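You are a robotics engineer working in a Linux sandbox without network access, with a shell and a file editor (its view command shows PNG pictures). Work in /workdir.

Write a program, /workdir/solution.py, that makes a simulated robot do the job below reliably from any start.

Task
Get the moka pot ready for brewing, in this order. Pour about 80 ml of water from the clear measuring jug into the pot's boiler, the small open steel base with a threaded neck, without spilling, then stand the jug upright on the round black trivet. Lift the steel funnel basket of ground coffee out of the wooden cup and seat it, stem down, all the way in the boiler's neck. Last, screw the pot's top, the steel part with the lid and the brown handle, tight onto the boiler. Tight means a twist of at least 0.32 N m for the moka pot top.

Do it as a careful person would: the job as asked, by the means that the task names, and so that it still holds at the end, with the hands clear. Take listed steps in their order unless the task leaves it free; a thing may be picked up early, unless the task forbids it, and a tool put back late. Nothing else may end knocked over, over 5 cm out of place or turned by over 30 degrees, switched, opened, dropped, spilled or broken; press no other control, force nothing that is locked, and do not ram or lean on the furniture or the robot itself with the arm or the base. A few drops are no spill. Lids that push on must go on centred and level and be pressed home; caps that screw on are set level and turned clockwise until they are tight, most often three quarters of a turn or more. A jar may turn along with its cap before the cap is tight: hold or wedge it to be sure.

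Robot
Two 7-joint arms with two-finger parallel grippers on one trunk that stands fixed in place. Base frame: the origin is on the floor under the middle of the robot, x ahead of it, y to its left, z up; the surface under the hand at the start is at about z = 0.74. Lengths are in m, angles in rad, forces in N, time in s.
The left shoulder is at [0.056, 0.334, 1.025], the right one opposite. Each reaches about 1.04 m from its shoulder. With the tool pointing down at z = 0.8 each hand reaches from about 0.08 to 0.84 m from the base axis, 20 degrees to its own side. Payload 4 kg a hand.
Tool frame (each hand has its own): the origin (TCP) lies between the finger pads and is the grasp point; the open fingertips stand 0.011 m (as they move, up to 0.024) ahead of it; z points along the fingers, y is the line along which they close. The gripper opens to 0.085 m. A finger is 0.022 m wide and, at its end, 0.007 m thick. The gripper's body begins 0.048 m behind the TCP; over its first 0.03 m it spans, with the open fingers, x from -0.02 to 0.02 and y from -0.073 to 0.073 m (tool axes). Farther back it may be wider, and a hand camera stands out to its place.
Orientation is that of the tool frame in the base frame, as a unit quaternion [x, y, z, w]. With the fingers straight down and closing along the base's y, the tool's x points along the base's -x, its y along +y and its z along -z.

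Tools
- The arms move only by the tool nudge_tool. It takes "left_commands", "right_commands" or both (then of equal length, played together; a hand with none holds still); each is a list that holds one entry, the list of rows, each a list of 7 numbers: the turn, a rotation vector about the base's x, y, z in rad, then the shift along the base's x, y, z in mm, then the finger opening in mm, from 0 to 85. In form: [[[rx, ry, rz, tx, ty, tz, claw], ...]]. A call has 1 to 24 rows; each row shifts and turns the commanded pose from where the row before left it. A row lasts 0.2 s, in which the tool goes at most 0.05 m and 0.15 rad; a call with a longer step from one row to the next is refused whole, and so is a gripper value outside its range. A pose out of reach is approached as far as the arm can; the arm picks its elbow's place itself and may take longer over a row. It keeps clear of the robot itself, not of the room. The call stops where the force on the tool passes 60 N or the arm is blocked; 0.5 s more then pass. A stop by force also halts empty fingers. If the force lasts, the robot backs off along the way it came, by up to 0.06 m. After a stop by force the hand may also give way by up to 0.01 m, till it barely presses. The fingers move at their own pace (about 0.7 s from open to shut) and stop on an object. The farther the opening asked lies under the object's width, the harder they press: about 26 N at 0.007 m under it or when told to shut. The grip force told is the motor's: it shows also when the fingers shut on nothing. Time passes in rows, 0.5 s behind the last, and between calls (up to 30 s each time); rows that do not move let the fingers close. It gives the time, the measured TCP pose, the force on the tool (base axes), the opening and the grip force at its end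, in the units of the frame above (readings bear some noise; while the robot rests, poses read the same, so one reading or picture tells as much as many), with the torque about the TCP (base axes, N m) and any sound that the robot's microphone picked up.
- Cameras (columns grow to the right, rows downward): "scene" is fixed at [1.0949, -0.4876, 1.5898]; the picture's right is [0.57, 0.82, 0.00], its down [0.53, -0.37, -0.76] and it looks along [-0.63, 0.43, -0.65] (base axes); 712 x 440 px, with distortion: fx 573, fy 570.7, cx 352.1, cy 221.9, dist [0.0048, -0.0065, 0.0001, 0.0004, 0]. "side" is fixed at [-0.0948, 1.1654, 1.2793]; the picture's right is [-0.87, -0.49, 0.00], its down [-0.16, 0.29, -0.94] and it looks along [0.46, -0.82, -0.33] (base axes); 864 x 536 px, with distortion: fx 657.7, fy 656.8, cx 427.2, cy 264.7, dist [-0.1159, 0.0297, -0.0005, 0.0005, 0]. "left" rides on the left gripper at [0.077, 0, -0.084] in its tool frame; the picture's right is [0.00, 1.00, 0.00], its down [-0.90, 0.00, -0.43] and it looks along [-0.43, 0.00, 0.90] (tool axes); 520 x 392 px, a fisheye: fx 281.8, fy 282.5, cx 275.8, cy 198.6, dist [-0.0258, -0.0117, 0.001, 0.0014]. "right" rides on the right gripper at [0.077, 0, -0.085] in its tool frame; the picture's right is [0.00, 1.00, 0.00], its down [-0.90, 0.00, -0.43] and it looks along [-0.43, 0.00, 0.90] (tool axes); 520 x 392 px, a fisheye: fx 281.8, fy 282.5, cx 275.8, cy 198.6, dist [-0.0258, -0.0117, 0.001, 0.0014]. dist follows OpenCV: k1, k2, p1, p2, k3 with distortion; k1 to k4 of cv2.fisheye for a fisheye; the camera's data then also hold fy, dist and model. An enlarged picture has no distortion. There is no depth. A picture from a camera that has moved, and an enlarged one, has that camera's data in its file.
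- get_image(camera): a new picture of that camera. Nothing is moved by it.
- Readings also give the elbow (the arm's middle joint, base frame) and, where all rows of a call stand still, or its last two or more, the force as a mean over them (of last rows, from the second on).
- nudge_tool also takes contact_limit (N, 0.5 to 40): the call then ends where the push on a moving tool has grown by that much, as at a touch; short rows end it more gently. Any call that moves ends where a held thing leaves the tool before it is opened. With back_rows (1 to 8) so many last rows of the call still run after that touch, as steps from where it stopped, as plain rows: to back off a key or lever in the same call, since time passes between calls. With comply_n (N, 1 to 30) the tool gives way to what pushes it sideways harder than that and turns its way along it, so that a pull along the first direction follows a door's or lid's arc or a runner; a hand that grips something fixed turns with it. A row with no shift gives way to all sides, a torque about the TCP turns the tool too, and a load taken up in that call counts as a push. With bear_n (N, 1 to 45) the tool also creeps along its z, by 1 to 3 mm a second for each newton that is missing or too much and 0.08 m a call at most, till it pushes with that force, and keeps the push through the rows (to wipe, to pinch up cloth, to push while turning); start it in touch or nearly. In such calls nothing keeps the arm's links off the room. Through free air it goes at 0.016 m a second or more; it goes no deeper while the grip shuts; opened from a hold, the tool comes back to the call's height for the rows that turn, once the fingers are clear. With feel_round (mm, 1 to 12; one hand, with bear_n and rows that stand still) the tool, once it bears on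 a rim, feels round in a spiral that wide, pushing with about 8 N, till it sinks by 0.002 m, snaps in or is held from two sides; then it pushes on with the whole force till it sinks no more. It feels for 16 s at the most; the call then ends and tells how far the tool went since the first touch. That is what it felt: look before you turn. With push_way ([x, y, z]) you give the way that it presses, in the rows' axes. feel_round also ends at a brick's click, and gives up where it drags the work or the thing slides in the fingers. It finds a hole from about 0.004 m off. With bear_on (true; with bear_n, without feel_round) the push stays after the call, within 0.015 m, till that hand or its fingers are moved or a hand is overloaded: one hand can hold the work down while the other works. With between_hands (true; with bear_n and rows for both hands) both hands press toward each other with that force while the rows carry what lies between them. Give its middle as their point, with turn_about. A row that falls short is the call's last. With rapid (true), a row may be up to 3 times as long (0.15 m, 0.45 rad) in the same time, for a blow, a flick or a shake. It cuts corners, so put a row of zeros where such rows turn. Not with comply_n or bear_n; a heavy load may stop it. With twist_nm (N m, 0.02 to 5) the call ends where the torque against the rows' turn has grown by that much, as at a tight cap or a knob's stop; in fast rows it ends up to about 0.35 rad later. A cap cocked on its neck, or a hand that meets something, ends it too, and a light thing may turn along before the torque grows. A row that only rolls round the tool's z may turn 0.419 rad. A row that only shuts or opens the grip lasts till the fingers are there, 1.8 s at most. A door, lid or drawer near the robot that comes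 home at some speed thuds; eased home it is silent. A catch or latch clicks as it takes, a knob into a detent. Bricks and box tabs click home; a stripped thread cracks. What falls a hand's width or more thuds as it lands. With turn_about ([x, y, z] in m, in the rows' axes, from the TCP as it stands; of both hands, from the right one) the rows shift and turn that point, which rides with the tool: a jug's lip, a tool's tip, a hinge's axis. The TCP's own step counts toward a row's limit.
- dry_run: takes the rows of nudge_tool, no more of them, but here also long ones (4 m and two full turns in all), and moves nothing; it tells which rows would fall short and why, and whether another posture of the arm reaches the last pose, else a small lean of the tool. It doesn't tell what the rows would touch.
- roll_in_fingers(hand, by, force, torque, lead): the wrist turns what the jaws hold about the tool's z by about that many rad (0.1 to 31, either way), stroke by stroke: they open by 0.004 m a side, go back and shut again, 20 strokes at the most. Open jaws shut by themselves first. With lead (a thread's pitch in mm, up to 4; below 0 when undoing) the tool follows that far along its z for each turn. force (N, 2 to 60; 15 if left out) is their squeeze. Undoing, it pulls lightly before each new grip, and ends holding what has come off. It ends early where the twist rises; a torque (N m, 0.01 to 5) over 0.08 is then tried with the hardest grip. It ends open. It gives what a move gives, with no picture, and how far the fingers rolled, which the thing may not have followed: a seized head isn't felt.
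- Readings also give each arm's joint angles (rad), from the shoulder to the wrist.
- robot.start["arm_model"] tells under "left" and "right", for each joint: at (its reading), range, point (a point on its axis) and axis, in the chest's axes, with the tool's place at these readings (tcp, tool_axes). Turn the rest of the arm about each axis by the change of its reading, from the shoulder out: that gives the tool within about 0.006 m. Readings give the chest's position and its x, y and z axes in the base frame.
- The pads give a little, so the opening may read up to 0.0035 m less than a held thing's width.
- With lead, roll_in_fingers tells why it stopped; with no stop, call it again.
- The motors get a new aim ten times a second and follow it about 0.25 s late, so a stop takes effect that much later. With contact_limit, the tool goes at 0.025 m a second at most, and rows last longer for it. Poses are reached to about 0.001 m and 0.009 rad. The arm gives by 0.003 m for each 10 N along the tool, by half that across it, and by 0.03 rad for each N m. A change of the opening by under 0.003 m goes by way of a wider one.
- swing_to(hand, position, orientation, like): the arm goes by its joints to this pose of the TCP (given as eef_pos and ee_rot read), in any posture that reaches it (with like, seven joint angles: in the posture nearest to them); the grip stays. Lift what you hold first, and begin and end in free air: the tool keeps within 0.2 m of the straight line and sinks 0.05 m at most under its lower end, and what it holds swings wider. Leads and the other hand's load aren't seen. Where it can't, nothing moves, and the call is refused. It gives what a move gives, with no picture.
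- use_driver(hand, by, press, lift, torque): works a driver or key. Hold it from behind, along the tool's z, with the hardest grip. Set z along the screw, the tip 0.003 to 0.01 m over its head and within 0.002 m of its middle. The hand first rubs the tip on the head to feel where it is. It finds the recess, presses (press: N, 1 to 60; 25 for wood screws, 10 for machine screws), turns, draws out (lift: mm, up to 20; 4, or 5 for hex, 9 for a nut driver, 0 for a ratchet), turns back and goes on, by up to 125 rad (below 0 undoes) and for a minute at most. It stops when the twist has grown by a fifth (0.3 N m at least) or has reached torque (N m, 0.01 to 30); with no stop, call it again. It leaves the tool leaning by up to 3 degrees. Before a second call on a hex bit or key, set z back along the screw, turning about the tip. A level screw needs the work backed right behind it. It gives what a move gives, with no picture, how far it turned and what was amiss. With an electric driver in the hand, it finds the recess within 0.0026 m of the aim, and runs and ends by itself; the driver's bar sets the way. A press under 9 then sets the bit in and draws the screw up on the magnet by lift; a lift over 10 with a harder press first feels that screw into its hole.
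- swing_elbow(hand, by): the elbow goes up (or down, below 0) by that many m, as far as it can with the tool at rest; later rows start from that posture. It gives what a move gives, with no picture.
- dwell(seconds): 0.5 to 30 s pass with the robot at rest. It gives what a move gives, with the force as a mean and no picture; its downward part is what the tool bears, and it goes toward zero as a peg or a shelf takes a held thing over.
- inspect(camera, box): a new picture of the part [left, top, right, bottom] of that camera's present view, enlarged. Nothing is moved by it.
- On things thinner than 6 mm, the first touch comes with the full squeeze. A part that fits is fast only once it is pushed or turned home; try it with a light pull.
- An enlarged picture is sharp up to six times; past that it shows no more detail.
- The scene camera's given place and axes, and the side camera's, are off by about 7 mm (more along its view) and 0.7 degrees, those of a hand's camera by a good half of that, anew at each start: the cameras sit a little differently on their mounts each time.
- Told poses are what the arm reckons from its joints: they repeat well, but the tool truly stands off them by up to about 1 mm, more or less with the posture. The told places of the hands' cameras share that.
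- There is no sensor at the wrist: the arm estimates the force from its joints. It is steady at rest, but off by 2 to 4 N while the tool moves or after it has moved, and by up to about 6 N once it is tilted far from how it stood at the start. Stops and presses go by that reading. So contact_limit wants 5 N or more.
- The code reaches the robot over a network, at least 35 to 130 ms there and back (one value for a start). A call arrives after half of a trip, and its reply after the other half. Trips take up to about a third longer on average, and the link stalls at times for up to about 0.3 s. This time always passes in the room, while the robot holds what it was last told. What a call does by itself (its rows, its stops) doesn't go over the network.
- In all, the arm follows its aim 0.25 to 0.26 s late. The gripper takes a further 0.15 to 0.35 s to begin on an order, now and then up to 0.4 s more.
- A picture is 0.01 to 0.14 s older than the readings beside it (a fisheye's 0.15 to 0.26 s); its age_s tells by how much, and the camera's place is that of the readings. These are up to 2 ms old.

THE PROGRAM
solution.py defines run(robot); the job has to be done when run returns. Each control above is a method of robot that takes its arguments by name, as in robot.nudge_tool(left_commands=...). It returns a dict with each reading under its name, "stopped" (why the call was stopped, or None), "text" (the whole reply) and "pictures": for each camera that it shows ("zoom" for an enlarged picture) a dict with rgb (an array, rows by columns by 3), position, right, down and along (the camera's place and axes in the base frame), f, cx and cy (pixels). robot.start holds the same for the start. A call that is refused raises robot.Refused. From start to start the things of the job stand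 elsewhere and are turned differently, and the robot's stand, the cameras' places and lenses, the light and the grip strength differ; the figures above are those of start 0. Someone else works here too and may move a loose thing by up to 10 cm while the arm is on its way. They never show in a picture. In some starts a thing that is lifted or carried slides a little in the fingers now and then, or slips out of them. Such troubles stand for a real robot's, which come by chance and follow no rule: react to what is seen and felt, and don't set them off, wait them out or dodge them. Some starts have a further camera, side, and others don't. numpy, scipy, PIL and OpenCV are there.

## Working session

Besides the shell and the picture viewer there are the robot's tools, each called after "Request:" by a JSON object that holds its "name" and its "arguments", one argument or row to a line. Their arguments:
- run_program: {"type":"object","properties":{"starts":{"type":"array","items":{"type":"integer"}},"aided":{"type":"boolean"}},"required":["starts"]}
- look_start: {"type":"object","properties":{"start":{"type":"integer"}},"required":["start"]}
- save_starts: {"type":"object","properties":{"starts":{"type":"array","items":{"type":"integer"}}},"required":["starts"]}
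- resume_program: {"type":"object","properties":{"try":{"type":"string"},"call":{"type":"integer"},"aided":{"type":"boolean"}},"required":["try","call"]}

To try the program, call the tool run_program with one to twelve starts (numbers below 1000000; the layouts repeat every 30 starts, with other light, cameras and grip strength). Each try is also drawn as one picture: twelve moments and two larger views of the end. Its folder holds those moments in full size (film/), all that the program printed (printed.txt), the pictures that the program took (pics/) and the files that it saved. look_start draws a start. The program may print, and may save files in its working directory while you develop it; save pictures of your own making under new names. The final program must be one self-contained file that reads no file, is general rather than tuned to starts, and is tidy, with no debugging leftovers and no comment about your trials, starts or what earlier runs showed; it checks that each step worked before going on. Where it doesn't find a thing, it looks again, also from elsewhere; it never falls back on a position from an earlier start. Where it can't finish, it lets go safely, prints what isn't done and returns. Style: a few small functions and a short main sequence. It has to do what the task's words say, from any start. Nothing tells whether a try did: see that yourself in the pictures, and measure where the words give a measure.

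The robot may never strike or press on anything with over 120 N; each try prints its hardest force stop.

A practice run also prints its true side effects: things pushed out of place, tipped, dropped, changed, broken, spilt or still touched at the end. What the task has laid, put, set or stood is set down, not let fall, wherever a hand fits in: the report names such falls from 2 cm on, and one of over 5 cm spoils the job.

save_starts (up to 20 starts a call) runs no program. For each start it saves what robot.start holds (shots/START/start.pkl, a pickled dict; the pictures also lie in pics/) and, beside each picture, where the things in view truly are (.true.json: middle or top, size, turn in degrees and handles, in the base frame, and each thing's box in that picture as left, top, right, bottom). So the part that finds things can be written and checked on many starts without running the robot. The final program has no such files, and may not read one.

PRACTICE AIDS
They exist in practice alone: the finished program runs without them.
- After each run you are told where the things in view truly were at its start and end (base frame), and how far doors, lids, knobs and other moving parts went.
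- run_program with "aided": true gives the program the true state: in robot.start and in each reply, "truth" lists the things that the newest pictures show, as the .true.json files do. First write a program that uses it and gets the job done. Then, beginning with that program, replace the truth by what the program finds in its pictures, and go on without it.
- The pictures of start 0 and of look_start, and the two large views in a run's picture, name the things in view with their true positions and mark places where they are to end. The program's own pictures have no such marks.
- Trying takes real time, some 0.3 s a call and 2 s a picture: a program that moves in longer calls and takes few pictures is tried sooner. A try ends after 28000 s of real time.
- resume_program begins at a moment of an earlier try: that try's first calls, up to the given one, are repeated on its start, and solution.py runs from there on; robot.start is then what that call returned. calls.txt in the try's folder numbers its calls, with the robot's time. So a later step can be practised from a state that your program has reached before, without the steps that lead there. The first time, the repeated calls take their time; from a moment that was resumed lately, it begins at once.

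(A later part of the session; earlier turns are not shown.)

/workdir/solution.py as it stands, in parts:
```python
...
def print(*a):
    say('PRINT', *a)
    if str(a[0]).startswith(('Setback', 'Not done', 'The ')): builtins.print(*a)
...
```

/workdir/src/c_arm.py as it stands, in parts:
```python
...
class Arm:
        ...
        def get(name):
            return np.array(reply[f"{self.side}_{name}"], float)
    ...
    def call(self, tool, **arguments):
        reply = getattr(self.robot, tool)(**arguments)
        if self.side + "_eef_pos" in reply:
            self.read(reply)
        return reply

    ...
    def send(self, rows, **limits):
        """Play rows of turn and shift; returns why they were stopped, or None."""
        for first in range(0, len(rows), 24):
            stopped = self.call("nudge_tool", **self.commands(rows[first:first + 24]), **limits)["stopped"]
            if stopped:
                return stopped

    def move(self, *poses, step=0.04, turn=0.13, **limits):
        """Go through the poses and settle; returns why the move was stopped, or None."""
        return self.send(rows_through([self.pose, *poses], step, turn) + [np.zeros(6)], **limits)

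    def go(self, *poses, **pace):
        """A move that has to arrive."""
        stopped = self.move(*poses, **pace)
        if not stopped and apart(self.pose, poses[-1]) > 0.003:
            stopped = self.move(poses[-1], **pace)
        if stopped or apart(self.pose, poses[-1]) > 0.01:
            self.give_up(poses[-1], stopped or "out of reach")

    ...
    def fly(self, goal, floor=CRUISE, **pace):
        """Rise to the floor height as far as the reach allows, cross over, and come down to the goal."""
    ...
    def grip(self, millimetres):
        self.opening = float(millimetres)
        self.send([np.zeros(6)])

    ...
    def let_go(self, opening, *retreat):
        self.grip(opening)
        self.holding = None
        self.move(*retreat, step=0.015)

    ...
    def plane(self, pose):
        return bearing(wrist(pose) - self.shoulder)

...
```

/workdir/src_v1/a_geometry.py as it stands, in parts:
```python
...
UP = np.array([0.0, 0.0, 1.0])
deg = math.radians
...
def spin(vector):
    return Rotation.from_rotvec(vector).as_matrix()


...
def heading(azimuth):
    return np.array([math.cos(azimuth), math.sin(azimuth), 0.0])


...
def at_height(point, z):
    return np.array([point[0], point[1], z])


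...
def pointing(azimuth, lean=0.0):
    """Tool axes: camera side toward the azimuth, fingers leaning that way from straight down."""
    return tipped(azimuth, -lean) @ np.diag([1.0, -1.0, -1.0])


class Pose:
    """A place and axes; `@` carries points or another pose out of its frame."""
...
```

Request:
{"name": "run_program", "arguments": {
  "starts": [1,0],
  "aided": true
}}

```text
start 1: the program ran to its end; ended at 387 s after 232 calls; force stops 0; side effects: none; picture: runs/024_start1/film.png
truly, at the start (base frame, m): measuring jug middle [0.395, -0.369, 0.812], turned -100.0 degrees; moka boiler middle [0.35, -0.203, 0.771], turned 118.0 degrees; trivet top [0.346, 0.363, 0.754], turned -147.0 degrees; coffee funnel basket middle [0.792, 0.054, 0.8], turned -33.0 degrees; moka boiler neck top [0.352, -0.206, 0.746], turned -116.0 degrees; moka pot lid middle [0.58, -0.2, 0.836], turned to -0.0 degrees (shut 0.0, open 112.0); moka pot top middle [0.58, -0.181, 0.787], turned -90.0 degrees; jar lid middle [0.781, 0.158, 0.863], turned 8.0 degrees
truly, at the end (base frame, m): measuring jug middle [0.348, 0.348, 0.827], turned -80.0 degrees; moka boiler middle [0.361, -0.209, 0.771], turned 51.0 degrees; trivet top [0.346, 0.363, 0.754], turned -147.0 degrees; coffee funnel basket middle [0.358, -0.212, 0.775], turned -84.0 degrees; moka boiler neck top [0.358, -0.211, 0.746], turned 178.0 degrees
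truly, parts that move: moka pot lid turns from 0 (shut) to 112 (open) degrees: -0 at the start, -0 to -0 on the way, -0 at the end; frother switch slides from 0 (shut) to 8 (open) mm: 0 at the start, 0 to 0 on the way, 0 at the end; frother whisk turns from 0 (shut) to 360 (open) degrees: -0 at the start, -0 to -0 on the way, -0 at the end; mill crank turns from 0 (shut) to 360 (open) degrees: -0 at the start, -0 to -0 on the way, -0 at the end
The boiler holds about 82 ml of water.
The moka pot is ready.

start 0: the program ran to its end; ended at 462 s after 273 calls; force stops 0; side effects: none; picture: runs/024_start0/film.png
truly, at the start (base frame, m): measuring jug middle [0.476, -0.356, 0.812], turned -166.0 degrees; moka boiler middle [0.452, 0.239, 0.771], turned 167.0 degrees; trivet top [0.507, 0.438, 0.754], turned 145.0 degrees; coffee funnel basket middle [0.842, 0.104, 0.8], turned -33.0 degrees; moka boiler neck top [0.455, 0.238, 0.746], turned -66.0 degrees; moka pot lid middle [0.63, -0.15, 0.836], turned to -0.0 degrees (shut 0.0, open 112.0); moka pot top middle [0.63, -0.131, 0.787], turned -90.0 degrees; trivet middle [0.507, 0.438, 0.747], turned 145.0 degrees; steel measuring spoon middle [0.637, -0.333, 0.743], turned 75.0 degrees; jar lid middle [0.831, 0.208, 0.863], turned 8.0 degrees
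truly, at the end (base frame, m): measuring jug middle [0.498, 0.425, 0.827], turned -125.0 degrees; moka boiler middle [0.462, 0.235, 0.771], turned 97.0 degrees; trivet top [0.507, 0.438, 0.754], turned 145.0 degrees; coffee funnel basket middle [0.463, 0.232, 0.775], turned -57.0 degrees; moka boiler neck top [0.463, 0.232, 0.746], turned -136.0 degrees
truly, parts that move: moka pot lid turns from 0 (shut) to 112 (open) degrees: -0 at the start, -0 to -0 on the way, -0 at the end; frother switch slides from 0 (shut) to 8 (open) mm: 0 at the start, 0 to 0 on the way, 0 at the end; frother whisk turns from 0 (shut) to 360 (open) degrees: -0 at the start, -0 to -0 on the way, -0 at the end; mill crank turns from 0 (shut) to 360 (open) degrees: -0 at the start, -0 to -0 on the way, -0 at the end
The boiler holds about 82 ml of water.
Setback: the right hand does not get where it should (the way is out of reach)
The moka pot is ready.
```

```bash
cd /workdir; sed -n '/ml 0.0/!p' runs/024_start0/log.txt | awk '/step True/{n++} n>=2' | grep -v "hand same 1" | cut -c1-175
```

```text
[57] ==== step True clock 117.1 wall 144
[58] fly r [ 0.461 -0.357  1.05 ] strain 0.4 [-0.2 -0.   0.   2.  -0.2  0.8  0.6] [-0.5 -0.  -0.3  2.  -0.3  0.8  0.6] t 120.3
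[59] confirm r jug True [0.77, 0.95, 0.99] err [ 0.1  1.1 -1.8] 14 [ 0.49  -0.351]
[60]   > ['every row is in reach']
[61] fly r [ 0.404 -0.373  0.923] strain 0.58 [-0.   0.4  0.   1.8  0.1  1.2  0.2] [-0.3  0.4 -0.3  1.8  0.2  1.2  0.1] t 124.0
[69] fly r [ 0.473 -0.451  0.978] strain 0.8 [-0.8  0.7  0.   1.5 -0.7  1.6  2.4] [-0.8  0.7 -0.   1.5 -0.7  1.6  2.4] t 143.4
[70] confirm r jug True [0.64, 0.78, 0.87] err [ 0.4 -1.2  1.6] 79 [ 0.492 -0.354]
[75] jug in hand NEW 0 0.7 sag 4.0 [-1.5  0.8  1.6] tilt 33.6 true 34 lip err [1.4 0.7 1.5] used [1.4 0.7 1.5]
[77] fly l [0.422 0.427 0.996] strain 0.84 [ 0.9  0.7  0.   1.7  0.8  1.7 -2.6] [ 0.9  0.7  0.   1.7  0.8  1.7 -2.6] t 159.0
[78]   > ['every row is in reach']
[80] fly r [0.454 0.015 0.96 ] strain 0.71 [ 0.3  0.5  0.   1.9 -1.2  0.9  2.2] [ 0.   0.5 -0.3  1.9 -1.   0.8  2.1] t 166.6
[81] jug in hand same 0 0.72 sag 4.4 [-1.8  0.7  1.1] tilt 30.9 true 31 lip err [-0.5  0.3  0.1] used [-0.4  0.2  1.2]
[82] confirm l boiler True [0.69] err [-0.6  0.9 -0. ] 0 [0.454 0.239]
[98] jug in hand NEW 1 0.47 sag 4.3 [-1.8 -1.6  1. ] tilt 52.9 true 53 lip err [-0.6  1.  -0.5] used [-0.6  1.  -0.5]
[110] jug in hand NEW 1 0.51 sag 4.3 [-1.7  1.3  1. ] tilt 57.2 true 58 lip err [1.6 1.6 1.3] used [1.6 1.6 1.3]
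[120]   ml 25.4 0.68 t 192.1
[122]   ml 37.2 0.62 t 193.4
[124]   ml 43.6 0.61 t 194.6
[126]   ml 49.0 0.64 t 195.8
[128]   ml 51.8 0.63 t 197.1
[133]   ml 66.3 0.62 t 200.7
[135]   ml 70.8 0.57 t 201.9
[137]   ml 78.1 0.61 t 203.2
[139]   ml 81.7 0.71 t 207.2
[139] PRINT The boiler holds about 82 ml of water.
[139] ==== step True clock 207.2 wall 564
[141] fly l [0.36 0.6  1.18] strain 0.77 [ 1.   0.1  0.   1.4  0.4  1.6 -1.3] [ 1.   0.1 -0.1  1.4  0.4  1.6 -1.4] t 212.3
[142] confirm l trivet True [0.84] err [ 0.6 -0.1  0. ] 0 [0.508 0.438]
[143]   > ['every row is in reach']
[145] fly r [0.436 0.338 1.044] strain 0.67 [ 1.1  0.6  0.   1.3  0.4  0.3 -0.4] [ 1.4  0.6  0.4  1.4 -0.4  0.3  0.2] t 219.2
[146] jug in hand same 0 0.73 sag 4.3 [-3.9  1.8  2.1] tilt 29.8 true 31 lip err [-0.4  2.5  0.8] used [-1.6  1.6  2.7]
[147] confirm l trivet True [0.85] err [ 1.1 -0.7  0. ] 0 [0.508 0.437]
[148]   > ['every row is in reach']
[149] fly r [0.493 0.42  0.954] strain 0.68 [ 1.1  1.   0.   1.   0.3  0.4 -0.4] [ 1.3  1.   0.4  1.  -0.5  0.3  0.1] t 223.2
[150] jug in hand same 0 0.68 sag 4.6 [-3.2  1.3  1.4] tilt 29.9 true 31 lip err [-0.2  1.6  1.8] used [-0.8  0.8  3.6]
[156] confirm r jug True [0.45, 0.73, 0.84] err [-0.4 -0.9  1. ] 54 [0.506 0.436]
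[156] ==== step True clock 237.9 wall 620
[159] fly r [0.809 0.084 0.93 ] strain 0.57 [ 0.5  0.9  0.   1.2 -1.7 -0.1  1.7] [ 0.6  0.9  0.2  1.2 -2.4 -0.   2.3] t 247.1
[160] confirm r funnel True [0.53, 0.84] err [-2.  -2.1  3.5] -1 [0.845 0.105]
[162] confirm r jar True [0.85] err [-2.6 -6.4  0. ] 0 [0.828 0.202]
[163] PRINT Setback: the right hand does not get where it should (the way is out of reach)
[170] fly r [0.81  0.079 0.935] strain 0.55 [ 0.4  0.9  0.   1.2  1.7 -0.2 -1.6] [ 0.3  0.9 -0.3  1.2  2.3 -0.  -2. ] t 269.4
[171] confirm r funnel True [0.54, 0.85] err [-2.1 -0.2  3.4] 0 [0.845 0.107]
[173] confirm r jar True [0.7] err [-2.1 -7.4  0. ] 0 [0.829 0.201]
[174]   > ['every row is in reach']
[175] fly r [0.837 0.1   0.863] strain 0.61 [ 0.5  1.1  0.   1.1  1.3 -0.2 -1.3] [ 0.3  1.1 -0.4  1.1  2.3  0.  -1.9] t 272.8
[179] funnel in hand 0.78 [-5.7  0.2 17.3] [ 0.935 -0.027 -0.354] tilt 11.5 true 12 err [-1.7 -0.4 -1.1]
[180]   > ['every row is in reach']
[183] fly r [0.43  0.097 0.889] strain 0.57 [ 0.4  0.8  0.   2.2  1.1 -1.1 -0.2] [-0.4  1.4 -1.3  2.1  3.   0.3 -1.6] t 289.0
[184] confirm r boiler True [0.56] err [-0.2 -2.1 -0. ] 0 [0.455 0.236]
[185] funnel in hand 0.84 [-5.5  0.4 17.1] [ 0.934 -0.036 -0.355] tilt 0.5 true 1 err [ 0.3 -0.9 -0.5]
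[188] funnel in hand 0.85 [-5.8 -0.2 17.5] [ 0.934 -0.036 -0.355] tilt 0.3 true 1 err [-0.7 -0.8 -1. ]
[189]   ! STOPPED right nudge_tool stopped in row 22 (right hand): the force on the tool changed by as much as was asked; the commanded pose now 
[189] PRINT flange above neck stopped in row 22 (right hand): the force on the tool changed by as much as was asked; the commanded pose now lies on the row's line, as far alon
[193] confirm r funnel True [0.84, 0.86] err [-5.6 -4.9  3. ] 0 [0.455 0.235]
[193] PRINT seated [ 0.0006 -0.0008  0.002 ] [0.0375 0.0125 0.9992]
[193] ==== step True clock 304.2 wall 741
[196] fly r [ 0.633 -0.145  0.952] strain 0.45 [ 0.3  0.6  0.   1.4 -0.   0.9  1.4] [ 0.3  0.6 -0.   1.4  0.   0.9  1.4] t 316.3
[197] confirm r top True [0.87, 0.59] err [-0.9  0.1 -0. ] 94 [ 0.629 -0.15 ]
[198]   > ['every row is in reach']
[199] fly r [ 0.629 -0.15   0.867] strain 0.57 [ 0.3  0.8  0.   1.1 -0.   1.2  1.3] [ 0.3  0.8  0.   1.2 -0.   1.1  1.4] t 319.2
[202] MOVED moka pot lid [0.63, -0.15, 0.836] None [0.63, -0.15, 0.851] None None
[203] top in hand same 0.51 [  0.1   0.2 -11.3] w 0.0803 true tilt 0 err [0.  0.2 0.1]
[204]   > ['every row is in reach']
[205] MOVED moka pot lid [0.63, -0.15, 0.851] None [0.46, 0.0, 0.935] None None
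[206] MOVED moka pot lid [0.46, 0.0, 0.935] None [0.46, 0.0, 0.86] None None
[206] fly r [0.46  0.    0.847] strain 0.45 [0.7 0.7 0.  1.5 0.  0.9 0. ] [ 0.8  0.7  0.2  1.5 -0.2  0.9  0.1] t 332.8
[207] MOVED moka pot lid [0.46, 0.0, 0.86] None [0.459, 0.0, 0.836] None None
[207]   ! STOPPED right nudge_tool stopped in row 12 (right hand): the force on the tool changed by as much as was asked; the commanded pose now 
[212] fly r [ 0.36 -0.6   1.18] strain 0.77 [-1.   0.1  0.   1.4 -0.4  1.6  1.3] [-1.   0.1  0.1  1.4 -0.4  1.6  1.4] t 347.7
[214] fly l [ 0.46  -0.     0.952] strain 0.45 [-0.7  0.4  0.   1.7  0.   0.8  1.4] [-0.7  0.4  0.   1.7 -0.   0.8  1.4] t 357.6
[215] confirm l top False [0.58, 0.68] err [ 1.6  0.9 -0. ]  [ 0.46 -0.  ]
[217] confirm l top False [0.59, 0.68] err [ 1.6  0.9 -0. ]  [ 0.46 -0.  ]
[218] confirm l top False [0.37, 0.59] err [-118.4   36.9   -0. ]  [0.34  0.036]
[221] confirm l top True [0.85, 0.69] err [-0.1 -0.6 -0. ] 39 [ 0.458 -0.002]
[223]   > ['every row is in reach']
[224] fly l [ 0.458 -0.002  0.867] strain 0.48 [-0.7  0.7  0.   1.5 -0.   1.   1.4] [-0.7  0.7  0.   1.5 -0.   1.   1.4] t 367.1
[227] MOVED moka pot lid [0.458, -0.001, 0.836] None [0.458, -0.001, 0.852] None None
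[228] top in hand same 0.49 [ 1.8  0.6 -8.4] w 0.0803 true tilt 0 err [-0.1 -0.4 -0.2]
[229]   > ['every row is in reach']
[230] MOVED moka pot lid [0.458, -0.001, 0.851] None [0.549, 0.189, 0.949] None None
[231] MOVED moka pot lid [0.549, 0.189, 0.949] None [0.55, 0.189, 0.929] None None
[231] fly l [0.55  0.187 0.916] strain 0.74 [-0.3  0.6  0.   1.5 -0.   1.1  2.2] [-0.5  0.6 -0.3  1.5  0.2  1.1  2.1] t 380.4
[232] confirm l boiler True [0.9] err [ 0.4 -0.   1. ] 0 [0.455 0.237]
[233] top in hand same 0.47 [ 1.2  0.  -9.1] w 0.0803 true tilt 1 err [-0.3 -0.3 -0.3]
[234]   > ['every row is in reach']
[235] MOVED moka pot lid [0.55, 0.189, 0.929] None [0.456, 0.238, 0.916] None None
[235] fly l [0.456 0.236 0.902] strain 0.85 [-0.2  0.4  0.   1.8  0.   0.9  2.6] [-0.6  0.4 -0.5  1.9  0.2  0.9  2.4] t 384.4
[236] top in hand same 0.5 [ 1.8  0.4 -8.9] w 0.0803 true tilt 0 err [ 0.6 -0.  -0.2]
[237] MOVED moka pot lid [0.456, 0.238, 0.916] None [0.456, 0.236, 0.898] None None
[237]   ! STOPPED left nudge_tool stopped in row 13 (left hand): the force on the tool changed by as much as was asked; the commanded pose now l
[237] PRINT touch [ 0.0005 -0.001   0.0899]
[238] MOVED moka pot lid [0.456, 0.236, 0.898] None [0.455, 0.237, 0.89] None None
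[239] top in hand same 0.53 [ 1.8  0.  -9.5] w 0.0803 true tilt 0 err [ 0.3 -0.6 -0.4]
[239] PRINT seat [-0.0006  0.0001  0.0816]
[239] ==== step True clock 389.1 wall 844
[240] PRINT twist 0.4 [0.4565 0.2363 0.8756] [-0.3 -1.4 13.1] 0.15 1.998
[241] PRINT twist 0.8 [0.4563 0.2362 0.8753] [-1.7  0.1 11.7] 0.27 1.66
[242] PRINT twist 1.2 [0.456  0.2362 0.8751] [-3.3  0.2 12.1] 0.07 1.316
[243] PRINT twist 1.6 [0.4557 0.2362 0.875 ] [-3.5  0.2 13.3] 0.18 0.986
[244] PRINT twist 2.0 [0.457  0.2364 0.861 ] [-4.2  2.1 33.5] 0.08 0.649
[245] PRINT twist 2.4 [0.4578 0.2364 0.8606] [-8.5  2.3 42.6] 0.06 0.326
[246] PRINT twist 2.8 [0.458  0.2362 0.8604] [-7.7  3.5 43. ] 0.29 0.002
[247] PRINT twist 3.2 [0.4583 0.2359 0.8602] [-4.9  3.  42.5] 0.15 -0.326
[248] PRINT twist 3.6 [0.4584 0.2356 0.86  ] [-5.4  5.5 44.3] 0.08 -0.648
[249] PRINT twist 4.0 [0.4585 0.2355 0.8598] [-4.6  4.2 43.2] 0.12 -0.97
[250] PRINT twist 4.4 [0.4586 0.2357 0.8596] [-2.6  3.8 42.8] 0.13 -1.286
[251] PRINT twist 4.8 [0.4588 0.236  0.8594] [-3.6  3.1 42.6] 0.11 -1.607
[252] PRINT twist 5.2 [0.4591 0.2358 0.8592] [-3.4  5.1 43. ] 0.18 -1.929
[253] PRINT twist 5.6 [0.4593 0.2356 0.859 ] [-2.1  4.9 42.9] 0.01 -2.253
[254] PRINT twist 6.0 [0.459  0.2353 0.8587] [-1.3  4.3 42.7] 0.12 -2.592
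[259] fly l [0.459 0.235 1.003] strain 0.95 [-0.2  0.3  0.   1.6 -0.   1.2  2.9] [-0.2  0.3 -0.   1.7  0.   1.2  2.9] t 433.7
[260] confirm l top True [0.9, 0.8] err [-0.3 -0.1 -0. ] 147 [0.458 0.235]
[261]   > ['every row is in reach']
[262] fly l [0.458 0.235 0.918] strain 0.92 [-0.2  0.4  0.   1.8 -0.   0.9  2.8] [-0.2  0.4 -0.   1.8  0.   0.9  2.8] t 436.3
[265] PRINT twist 6.4 [0.4608 0.2342 0.8594] [-1.6 -0.8 20.7] 0.17 2.436
[266] PRINT twist 6.8 [0.4639 0.2324 0.8586] [-0.9 -0.2 42.9] 0.54 2.105
[267] PRINT twist 7.2 [0.4633 0.2303 0.8588] [-3.7 -5.7 47. ] 0.62 1.785
[268] PRINT twist 7.6 [0.4632 0.2316 0.8586] [-1.6 -3.  44.7] 0.27 1.466
[270] ==== step True clock 450.6 wall 984
[272] fly l [0.36 0.6  1.18] strain 0.77 [ 1.   0.1  0.   1.4  0.4  1.6 -1.3] [ 1.   0.1  0.   1.4  0.4  1.6 -1.3] t 461.2
[272] ==== step True clock 461.2 wall 994
[273] fly r [ 0.36 -0.6   1.18] strain 0.77 [-1.   0.1  0.   1.4 -0.4  1.6  1.3] [-1.   0.1  0.1  1.4 -0.4  1.6  1.4] t 462.2
[273] ==== step True clock 462.2 wall 996
[273] PRINT The moka pot is ready.
[273] spent {'nudge_tool': array([123.    , 517.7694]), 'swing_to': array([ 31.    , 168.5914]), 'get_image': array([ 7.    , 11.4379]), 'inspect': array([ 91.    , 209.6748])
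```

View /workdir/runs/024_start0/film.png

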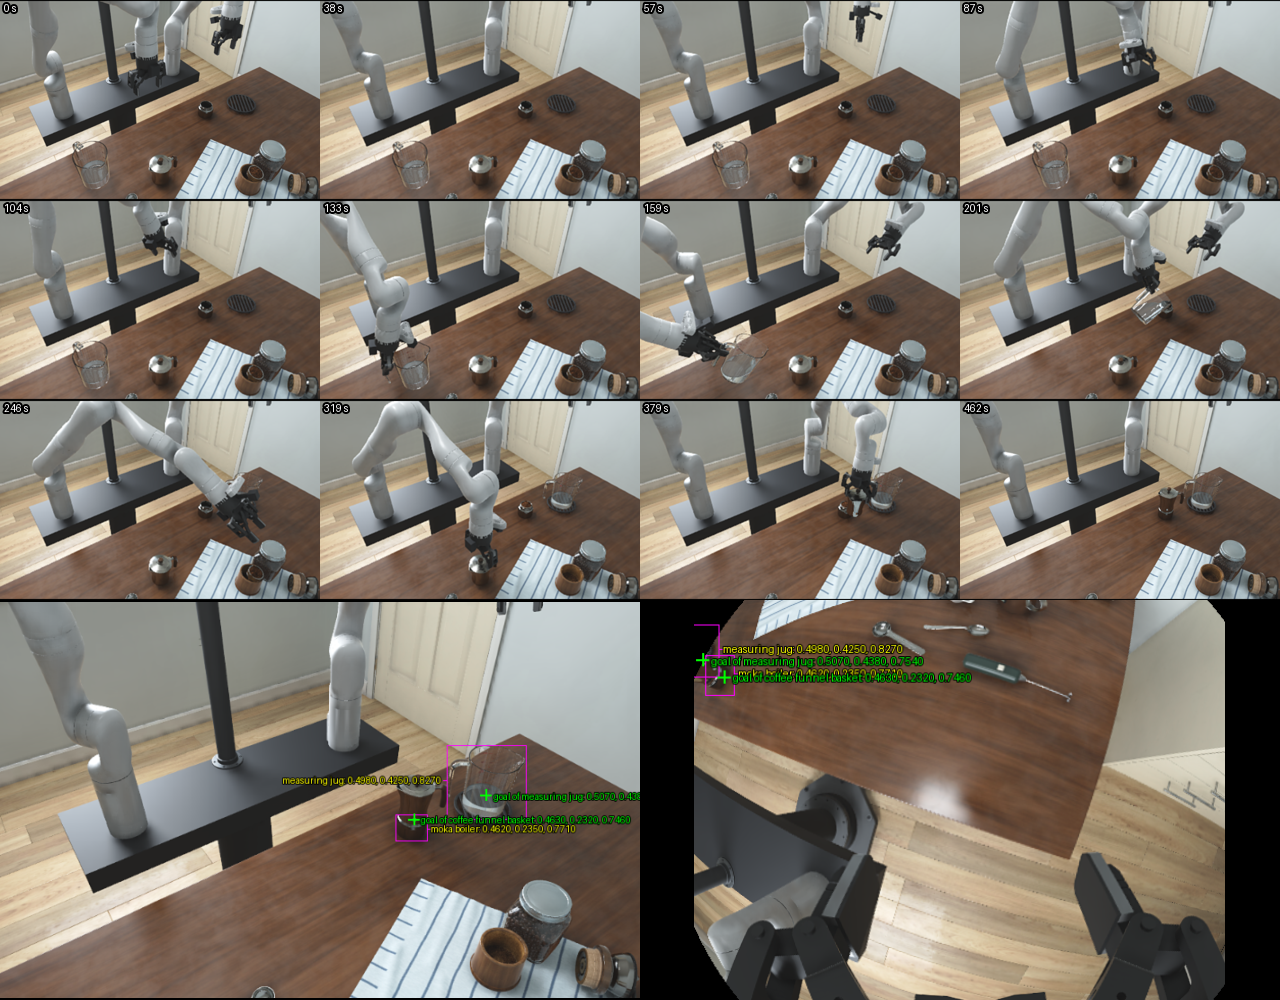

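```bash
cd /workdir; grep -n "twist\|seat\|touch\|Setback\|  ml [1-9]" runs/024_start1/log.txt | cut -c1-130; python dev/show.py 024_start0 3 420 197 215 221 260 >/dev/null; cat src/a_geometry.py src/b_vision.py src/c_arm.py > solution.py; cat >> solution.py <<'EOF'

def run(robot):
    np.set_printoptions(precision=3, suppress=True, linewidth=200)
    for side, spot in (("left", None),):
        arm = Arm(robot, side)
        neck = at_height([t for t in robot.start["truth"] if t["name"] == "moka boiler neck"][0]["top"], 0.803)
        over = Pose(neck + UP * 0.06, pointing(0)); over = Pose(over.p, pointing(arm.plane(over) + 2.7))
        arm.fly(over)
        def turns(n, rows=2, **k):
            out = []
            for _ in range(n):
                arm.send([[0, 0, -0.1, 0, 0, 0]] * rows, **k); out.append((arm.torque[2], arm.force[2]))
            out = np.array(out); print(k, out[:, 0], 'mean', out.mean(0), 'roll', round(arm.roll, 2))
        print('rest', arm.torque, arm.force)
        turns(6)
        arm.fly(over, floor=0)
        arm.go(over + UP * -0.066, step=0.01); arm.grip(0); print('width', arm.width)
        for press in (10, 25, 45):
            arm.send([np.zeros(6)] * 3, bear_n=press)
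            turns(7, bear_n=press)
            arm.send([np.zeros(6)] * 4); print(' still', arm.torque[2], arm.force)
        arm.let_go(85, arm.pose + UP * 0.06)
EOF
```

```text
62:[118]   ml 25.4 0.59 t 188.3
63:[120]   ml 38.1 0.56 t 189.4
64:[122]   ml 39.0 0.59 t 190.6
66:[127]   ml 64.5 0.55 t 193.8
67:[129]   ml 69.9 0.57 t 195.0
68:[131]   ml 78.1 0.55 t 196.2
69:[133]   ml 81.7 0.68 t 200.1
97:[176] PRINT seated [-0.0004 -0.0021  0.001 ] [0.     0.0062 1.    ]
118:[196] PRINT touch [ 0.     -0.0005  0.0815]
120:[198] PRINT seat [ 0.0002 -0.0002  0.0814]
122:[199] PRINT twist 0.4 [ 0.3513 -0.2101  0.8745] [-2.4 -4.  12.5] 0.0 2.068
123:[200] PRINT twist 0.8 [ 0.3515 -0.2095  0.8744] [-2.1 -2.7 10.4] -0.11 1.723
124:[201] PRINT twist 1.2 [ 0.3515 -0.2095  0.8742] [-1.7 -1.6 11.3] -0.08 1.37
125:[202] PRINT twist 1.6 [ 0.3515 -0.2094  0.874 ] [-3.  -1.7 11.6] 0.14 1.019
126:[203] PRINT twist 2.0 [ 0.3527 -0.2082  0.861 ] [-6.2 -0.9 29.6] -0.1 0.672
127:[204] PRINT twist 2.4 [ 0.3535 -0.2084  0.8608] [-5.8 -2.2 42. ] 0.08 0.326
128:[205] PRINT twist 2.8 [ 0.3539 -0.2089  0.8606] [-6.1 -3.8 41.9] -0.04 -0.014
129:[206] PRINT twist 3.2 [ 0.354  -0.2097  0.8604] [-5.9 -3.2 45.9] 0.07 -0.347
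130:[207] PRINT twist 3.6 [ 0.3537 -0.2101  0.8602] [-5.4 -5.8 42.5] 0.08 -0.679
131:[208] PRINT twist 4.0 [ 0.3532 -0.2101  0.86  ] [-6.9 -3.5 45.1] -0.01 -1.002
132:[209] PRINT twist 4.4 [ 0.3528 -0.2101  0.8597] [-7.1 -3.9 44.3] 0.17 -1.316
133:[210] PRINT twist 4.8 [ 0.3526 -0.2098  0.8595] [-7.5 -1.4 44.5] -0.03 -1.63
134:[211] PRINT twist 5.2 [ 0.353  -0.2096  0.8594] [-6.6 -3.5 45.8] 0.1 -1.943
135:[212] PRINT twist 5.6 [ 0.3532 -0.2094  0.8593] [-7.4  0.7 42. ] 0.1 -2.253
136:[213] PRINT twist 6.0 [ 0.3534 -0.2084  0.859 ] [-6.5 -1.1 41.5] 0.07 -2.564
141:[224] PRINT twist 6.4 [ 0.3563 -0.2097  0.8592] [-0.9 -2.1 22.7] 0.21 2.429
142:[225] PRINT twist 6.8 [ 0.3601 -0.2083  0.8587] [-1.3 -1.1 45.7] 0.53 2.091
143:[226] PRINT twist 7.2 [ 0.3604 -0.2097  0.8587] [-0.5 -1.7 46.4] 0.38 1.758
144:[227] PRINT twist 7.6 [ 0.3603 -0.209   0.8588] [ 0.  -2.  45.1] 0.41 1.419
```

Request:
{"name": "run_program", "arguments": {
  "starts": [0],
  "aided": true
}}

```text
start 0: the program ran to its end; ended at 67 s after 41 calls; force stops 0; side effects: none; picture: runs/025_start0/film.png
truly, at the start (base frame, m): measuring jug middle [0.476, -0.356, 0.812], turned -166.0 degrees; moka boiler middle [0.452, 0.239, 0.771], turned 167.0 degrees; trivet top [0.507, 0.438, 0.754], turned 145.0 degrees; coffee funnel basket middle [0.842, 0.104, 0.8], turned -33.0 degrees; moka boiler neck top [0.455, 0.238, 0.746], turned -66.0 degrees; moka pot lid middle [0.63, -0.15, 0.836], turned to -0.0 degrees (shut 0.0, open 112.0); moka pot top middle [0.63, -0.131, 0.787], turned -90.0 degrees; trivet middle [0.507, 0.438, 0.747], turned 145.0 degrees; steel measuring spoon middle [0.637, -0.333, 0.743], turned 75.0 degrees; jar lid middle [0.831, 0.208, 0.863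], turned 8.0 degrees
truly, at the end (base frame, m): measuring jug middle [0.476, -0.356, 0.812], turned -166.0 degrees; moka boiler middle [0.462, 0.232, 0.771], turned -43.0 degrees; trivet top [0.507, 0.438, 0.754], turned 145.0 degrees; coffee funnel basket middle [0.842, 0.104, 0.8], turned -33.0 degrees; moka boiler neck top [0.459, 0.234, 0.746], turned 84.0 degrees; trivet middle [0.507, 0.438, 0.747], turned 145.0 degrees; moka pot lid middle [0.63, -0.15, 0.836], turned to -0.0 degrees (shut 0.0, open 112.0); moka pot top middle [0.63, -0.131, 0.787], turned -90.0 degrees; jar lid middle [0.831, 0.208, 0.863], turned 8.0 degrees; coffee bean jar middle [0.831, 0.208, 0.805], turned 8.0 degrees; wooden grounds cup middle [0.837, 0.101, 0.778], turned -70.0 degrees; steel measuring spoon middle [0.637, -0.333, 0.743], turned 75.0 degrees
truly, parts that move: moka pot lid turns from 0 (shut) to 112 (open) degrees: -0 at the start, -0 to -0 on the way, -0 at the end
rest [0.31 0.07 0.02] [ 1.3 -1.2 -1.3]
{} [0.01 0.16 0.12 0.07 0.17 0.06] mean [ 0.098 -0.4  ] roll 1.68
width 0.0596
{'bear_n': 10} [-0.1   0.09  0.18  0.18  0.44  0.44  0.4 ] mean [ 0.233 11.171] roll 1.61
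 still 0.3 [ 0.5 -2.1 12.4]
{'bear_n': 25} [0.38 0.38 0.43 0.4  0.16 0.3  0.21] mean [ 0.323 25.314] roll 0.52
 still 0.09 [ 1.7 -2.1 24.4]
{'bear_n': 45} [0.62 0.62 0.49 0.37 0.4  0.44 0.54] mean [ 0.497 42.171] roll -0.63
 still 0.3 [ 0.2 -4.3 43.4]
```

View /tmp/m.png

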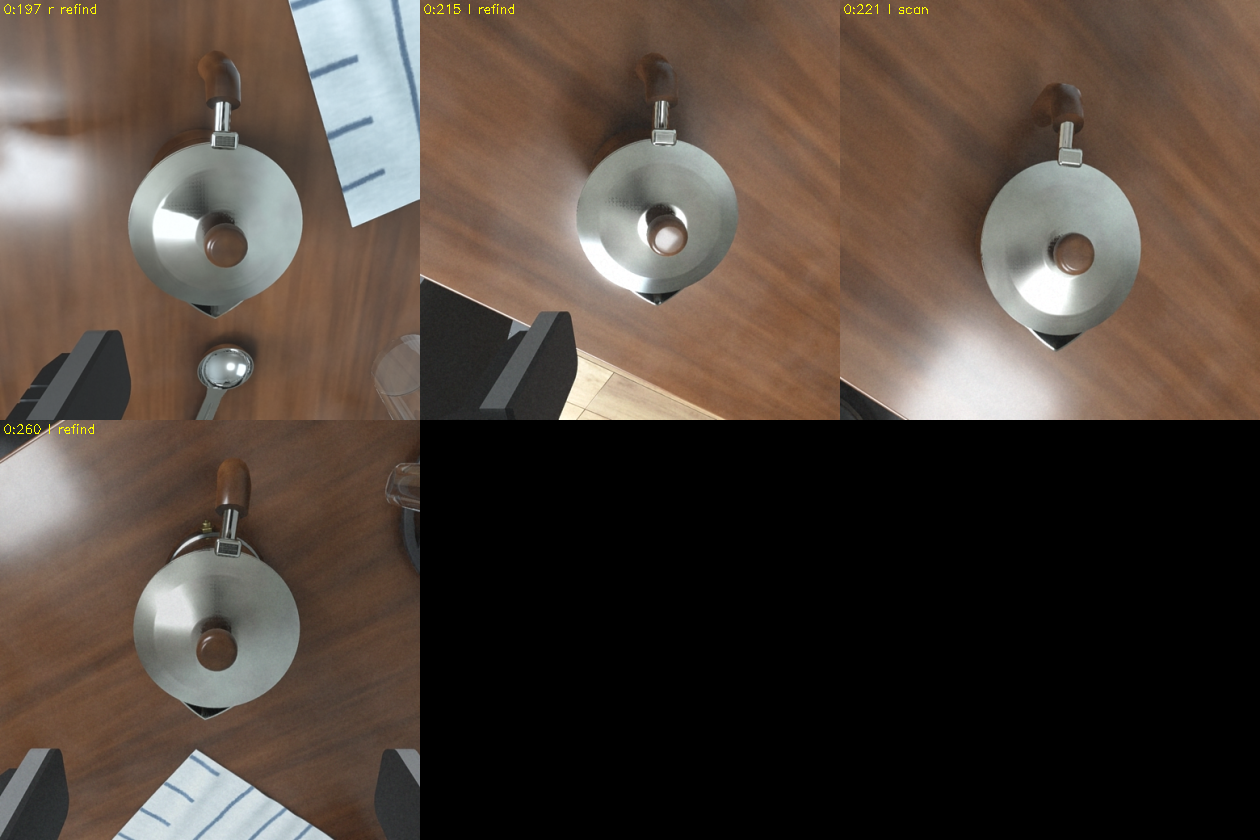

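```bash
cd /workdir; sed -n 136,141p runs/024_start0/calls.txt; cat src/a_geometry.py src/b_vision.py src/c_arm.py | sed 's/^        self.lens = View.*$//' > solution.py; cat >> solution.py <<'EOF'

def run(robot):
    np.set_printoptions(precision=3, suppress=True, linewidth=200)
    left, right = Arm(robot, "left"), Arm(robot, "right")
    right.opening = 0.0
    right.move(right.pose + [0, -0.05, 0.05], right.pose + [0, -0.35, 0.1], step=0.02)
    grasp = Pose([0.455, 0.238, 0.785], pointing(deg(-80), deg(62)))
    left.fly(grasp + [0, 0.03, 0.09], floor=1.0)
    left.move(grasp + [0, 0.03, 0.05], grasp, step=0.01)
    left.grip(0); print(left.width, left.roll)
    left.move(left.pose + UP * 0.13, step=0.02)
    start = left.pose
    way = -np.sign(left.roll)
    level = Pose(start.p, pointing(deg(-80), deg(90)))
    left.move(level)
    for k in range(1, 5):
        left.move(level @ Pose(R=spin([0, 0, way * k * math.pi / 4])), turn=0.1); print(k, left.roll, left.width)
    left.move(Pose(left.pose.p, spin(deg(28) * np.cross(UP, heading(deg(-80))) * -1) @ left.pose.R))
    r = left.call("dwell", seconds=3)
    print([(t['name'], t.get('tilt')) for t in r['truth'] if 'boiler' in t['name']])
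EOF
```

```text
136 203.2 s dwell
137 203.2 s inspect
138 207.2 s nudge_tool
139 207.3 s inspect
140 208.9 s nudge_tool
141 212.3 s swing_to
```

Request:
{"name": "resume_program", "arguments": {
  "try": "024_start0",
  "call": 138,
  "aided": true
}}

```text
start 0: the program ran to its end; ended at 236 s after 14 calls; force stops 0; side effects: moka boiler tipped; spilled 70 ml or g; moka boiler was pushed out of place; moka boiler is still touched; water jug is still touched; something was spilt; picture: runs/026_start0/film.png
truly, at the start (base frame, m): measuring jug middle [0.476, -0.356, 0.812], turned -166.0 degrees; moka boiler middle [0.452, 0.239, 0.771], turned 167.0 degrees; trivet top [0.507, 0.438, 0.754], turned 145.0 degrees; coffee funnel basket middle [0.842, 0.104, 0.8], turned -33.0 degrees; moka boiler neck top [0.455, 0.238, 0.746], turned -66.0 degrees; moka pot lid middle [0.63, -0.15, 0.836], turned to -0.0 degrees (shut 0.0, open 112.0); moka pot top middle [0.63, -0.131, 0.787], turned -90.0 degrees; trivet middle [0.507, 0.438, 0.747], turned 145.0 degrees; steel measuring spoon middle [0.637, -0.333, 0.743], turned 75.0 degrees; jar lid middle [0.831, 0.208, 0.863], turned 8.0 degrees
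truly, at the end (base frame, m): measuring jug middle [0.454, -0.231, 0.955], turned -91.0 degrees; moka boiler middle [0.469, 0.234, 0.923], turned 43.0 degrees; trivet top [0.507, 0.438, 0.754], turned 145.0 degrees; coffee funnel basket middle [0.842, 0.104, 0.8], turned -33.0 degrees; moka boiler neck top [0.489, 0.224, 0.935], turned -110.0 degrees; trivet middle [0.507, 0.438, 0.747], turned 145.0 degrees; moka pot lid middle [0.63, -0.15, 0.836], turned to -0.0 degrees (shut 0.0, open 112.0); moka pot top middle [0.63, -0.131, 0.787], turned -90.0 degrees; steel measuring spoon middle [0.637, -0.333, 0.743], turned 75.0 degrees; jar lid middle [0.831, 0.208, 0.863], turned 8.0 degrees; coffee bean jar middle [0.831, 0.208, 0.805], turned 8.0 degrees; teaspoon middle [0.695, -0.44, 0.747], turned -80.0 degrees; battery milk frother middle [0.625, -0.549, 0.753], turned -90.0 degrees; frother switch middle [0.625, -0.56, 0.769], slid to 0.0 (shut 0.0, open 0.008); tall tumbler middle [0.81, -0.31, 0.798], turned -90.0 degrees; wooden grounds cup middle [0.837, 0.101, 0.778], turned -70.0 degrees
truly, parts that move: moka pot lid turns from 0 (shut) to 112 (open) degrees: -0 at the start, -0 to -0 on the way, -0 at the end; frother switch slides from 0 (shut) to 8 (open) mm: 0 at the start, 0 to 0 on the way, 0 at the end; frother whisk turns from 0 (shut) to 360 (open) degrees: -0 at the start, -0 to -0 on the way, -0 at the end
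0.0729 -3.018
1 -3.054 0.0729
2 -3.06 0.0729
3 -3.058 0.0729
4 -3.065 0.0729
[('moka boiler', 113), ('moka boiler neck', None)]
```

```bash
cd /workdir; sed -i 's/way = -np.sign(left.roll)/way = np.sign(left.roll)/' solution.py; sed -i 's/^    left.move(Pose(left.pose.p, spin(deg(28).*$/    left.move(Pose(left.pose.p, spin(deg(-20) * np.cross(UP, heading(deg(-80))) * -1) @ left.pose.R)); r = left.call("dwell", seconds=2); print([(t["name"], t.get("tilt")) for t in r["truth"] if "boiler" in t["name"]]); left.move(Pose(left.pose.p, spin(deg(45) * np.cross(UP, heading(deg(-80))) * -1) @ left.pose.R))/' solution.py
```

```text
(no output)
```

Request:
{"name": "resume_program", "arguments": {
  "try": "024_start0",
  "call": 138,
  "aided": true
}}

```text
start 0: the program ran to its end; ended at 244 s after 16 calls; force stops 0; side effects: moka boiler tipped; spilled 71 ml or g; moka boiler was pushed out of place; moka boiler is still touched; water jug is still touched; something was spilt; picture: runs/027_start0/film.png
truly, at the start (base frame, m): measuring jug middle [0.476, -0.356, 0.812], turned -166.0 degrees; moka boiler middle [0.452, 0.239, 0.771], turned 167.0 degrees; trivet top [0.507, 0.438, 0.754], turned 145.0 degrees; coffee funnel basket middle [0.842, 0.104, 0.8], turned -33.0 degrees; moka boiler neck top [0.455, 0.238, 0.746], turned -66.0 degrees; moka pot lid middle [0.63, -0.15, 0.836], turned to -0.0 degrees (shut 0.0, open 112.0); moka pot top middle [0.63, -0.131, 0.787], turned -90.0 degrees; trivet middle [0.507, 0.438, 0.747], turned 145.0 degrees; steel measuring spoon middle [0.637, -0.333, 0.743], turned 75.0 degrees; jar lid middle [0.831, 0.208, 0.863], turned 8.0 degrees
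truly, at the end (base frame, m): measuring jug middle [0.454, -0.231, 0.955], turned -91.0 degrees; moka boiler middle [0.458, 0.239, 0.932], turned 35.0 degrees; trivet top [0.507, 0.438, 0.754], turned 145.0 degrees; coffee funnel basket middle [0.842, 0.104, 0.8], turned -33.0 degrees; moka boiler neck top [0.455, 0.236, 0.957], turned -91.0 degrees; trivet middle [0.507, 0.438, 0.747], turned 145.0 degrees; moka pot lid middle [0.63, -0.15, 0.836], turned to -0.0 degrees (shut 0.0, open 112.0); moka pot top middle [0.63, -0.131, 0.787], turned -90.0 degrees; steel measuring spoon middle [0.637, -0.333, 0.743], turned 75.0 degrees; jar lid middle [0.831, 0.208, 0.863], turned 8.0 degrees; coffee bean jar middle [0.831, 0.208, 0.805], turned 8.0 degrees; teaspoon middle [0.695, -0.44, 0.747], turned -80.0 degrees; battery milk frother middle [0.625, -0.549, 0.753], turned -90.0 degrees; tall tumbler middle [0.81, -0.31, 0.798], turned -90.0 degrees; wooden grounds cup middle [0.837, 0.101, 0.778], turned -70.0 degrees; espresso cup middle [0.78, -0.42, 0.768], turned -120.0 degrees
truly, parts that move: moka pot lid turns from 0 (shut) to 112 (open) degrees: -0 at the start, -0 to -0 on the way, -0 at the end
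0.0729 -3.012
1 -2.244 0.0729
2 -1.491 0.0729
3 -0.733 0.0729
4 0.04 0.0729
[('moka boiler', 132), ('moka boiler neck', None)]
[('moka boiler', 177), ('moka boiler neck', None)]
```

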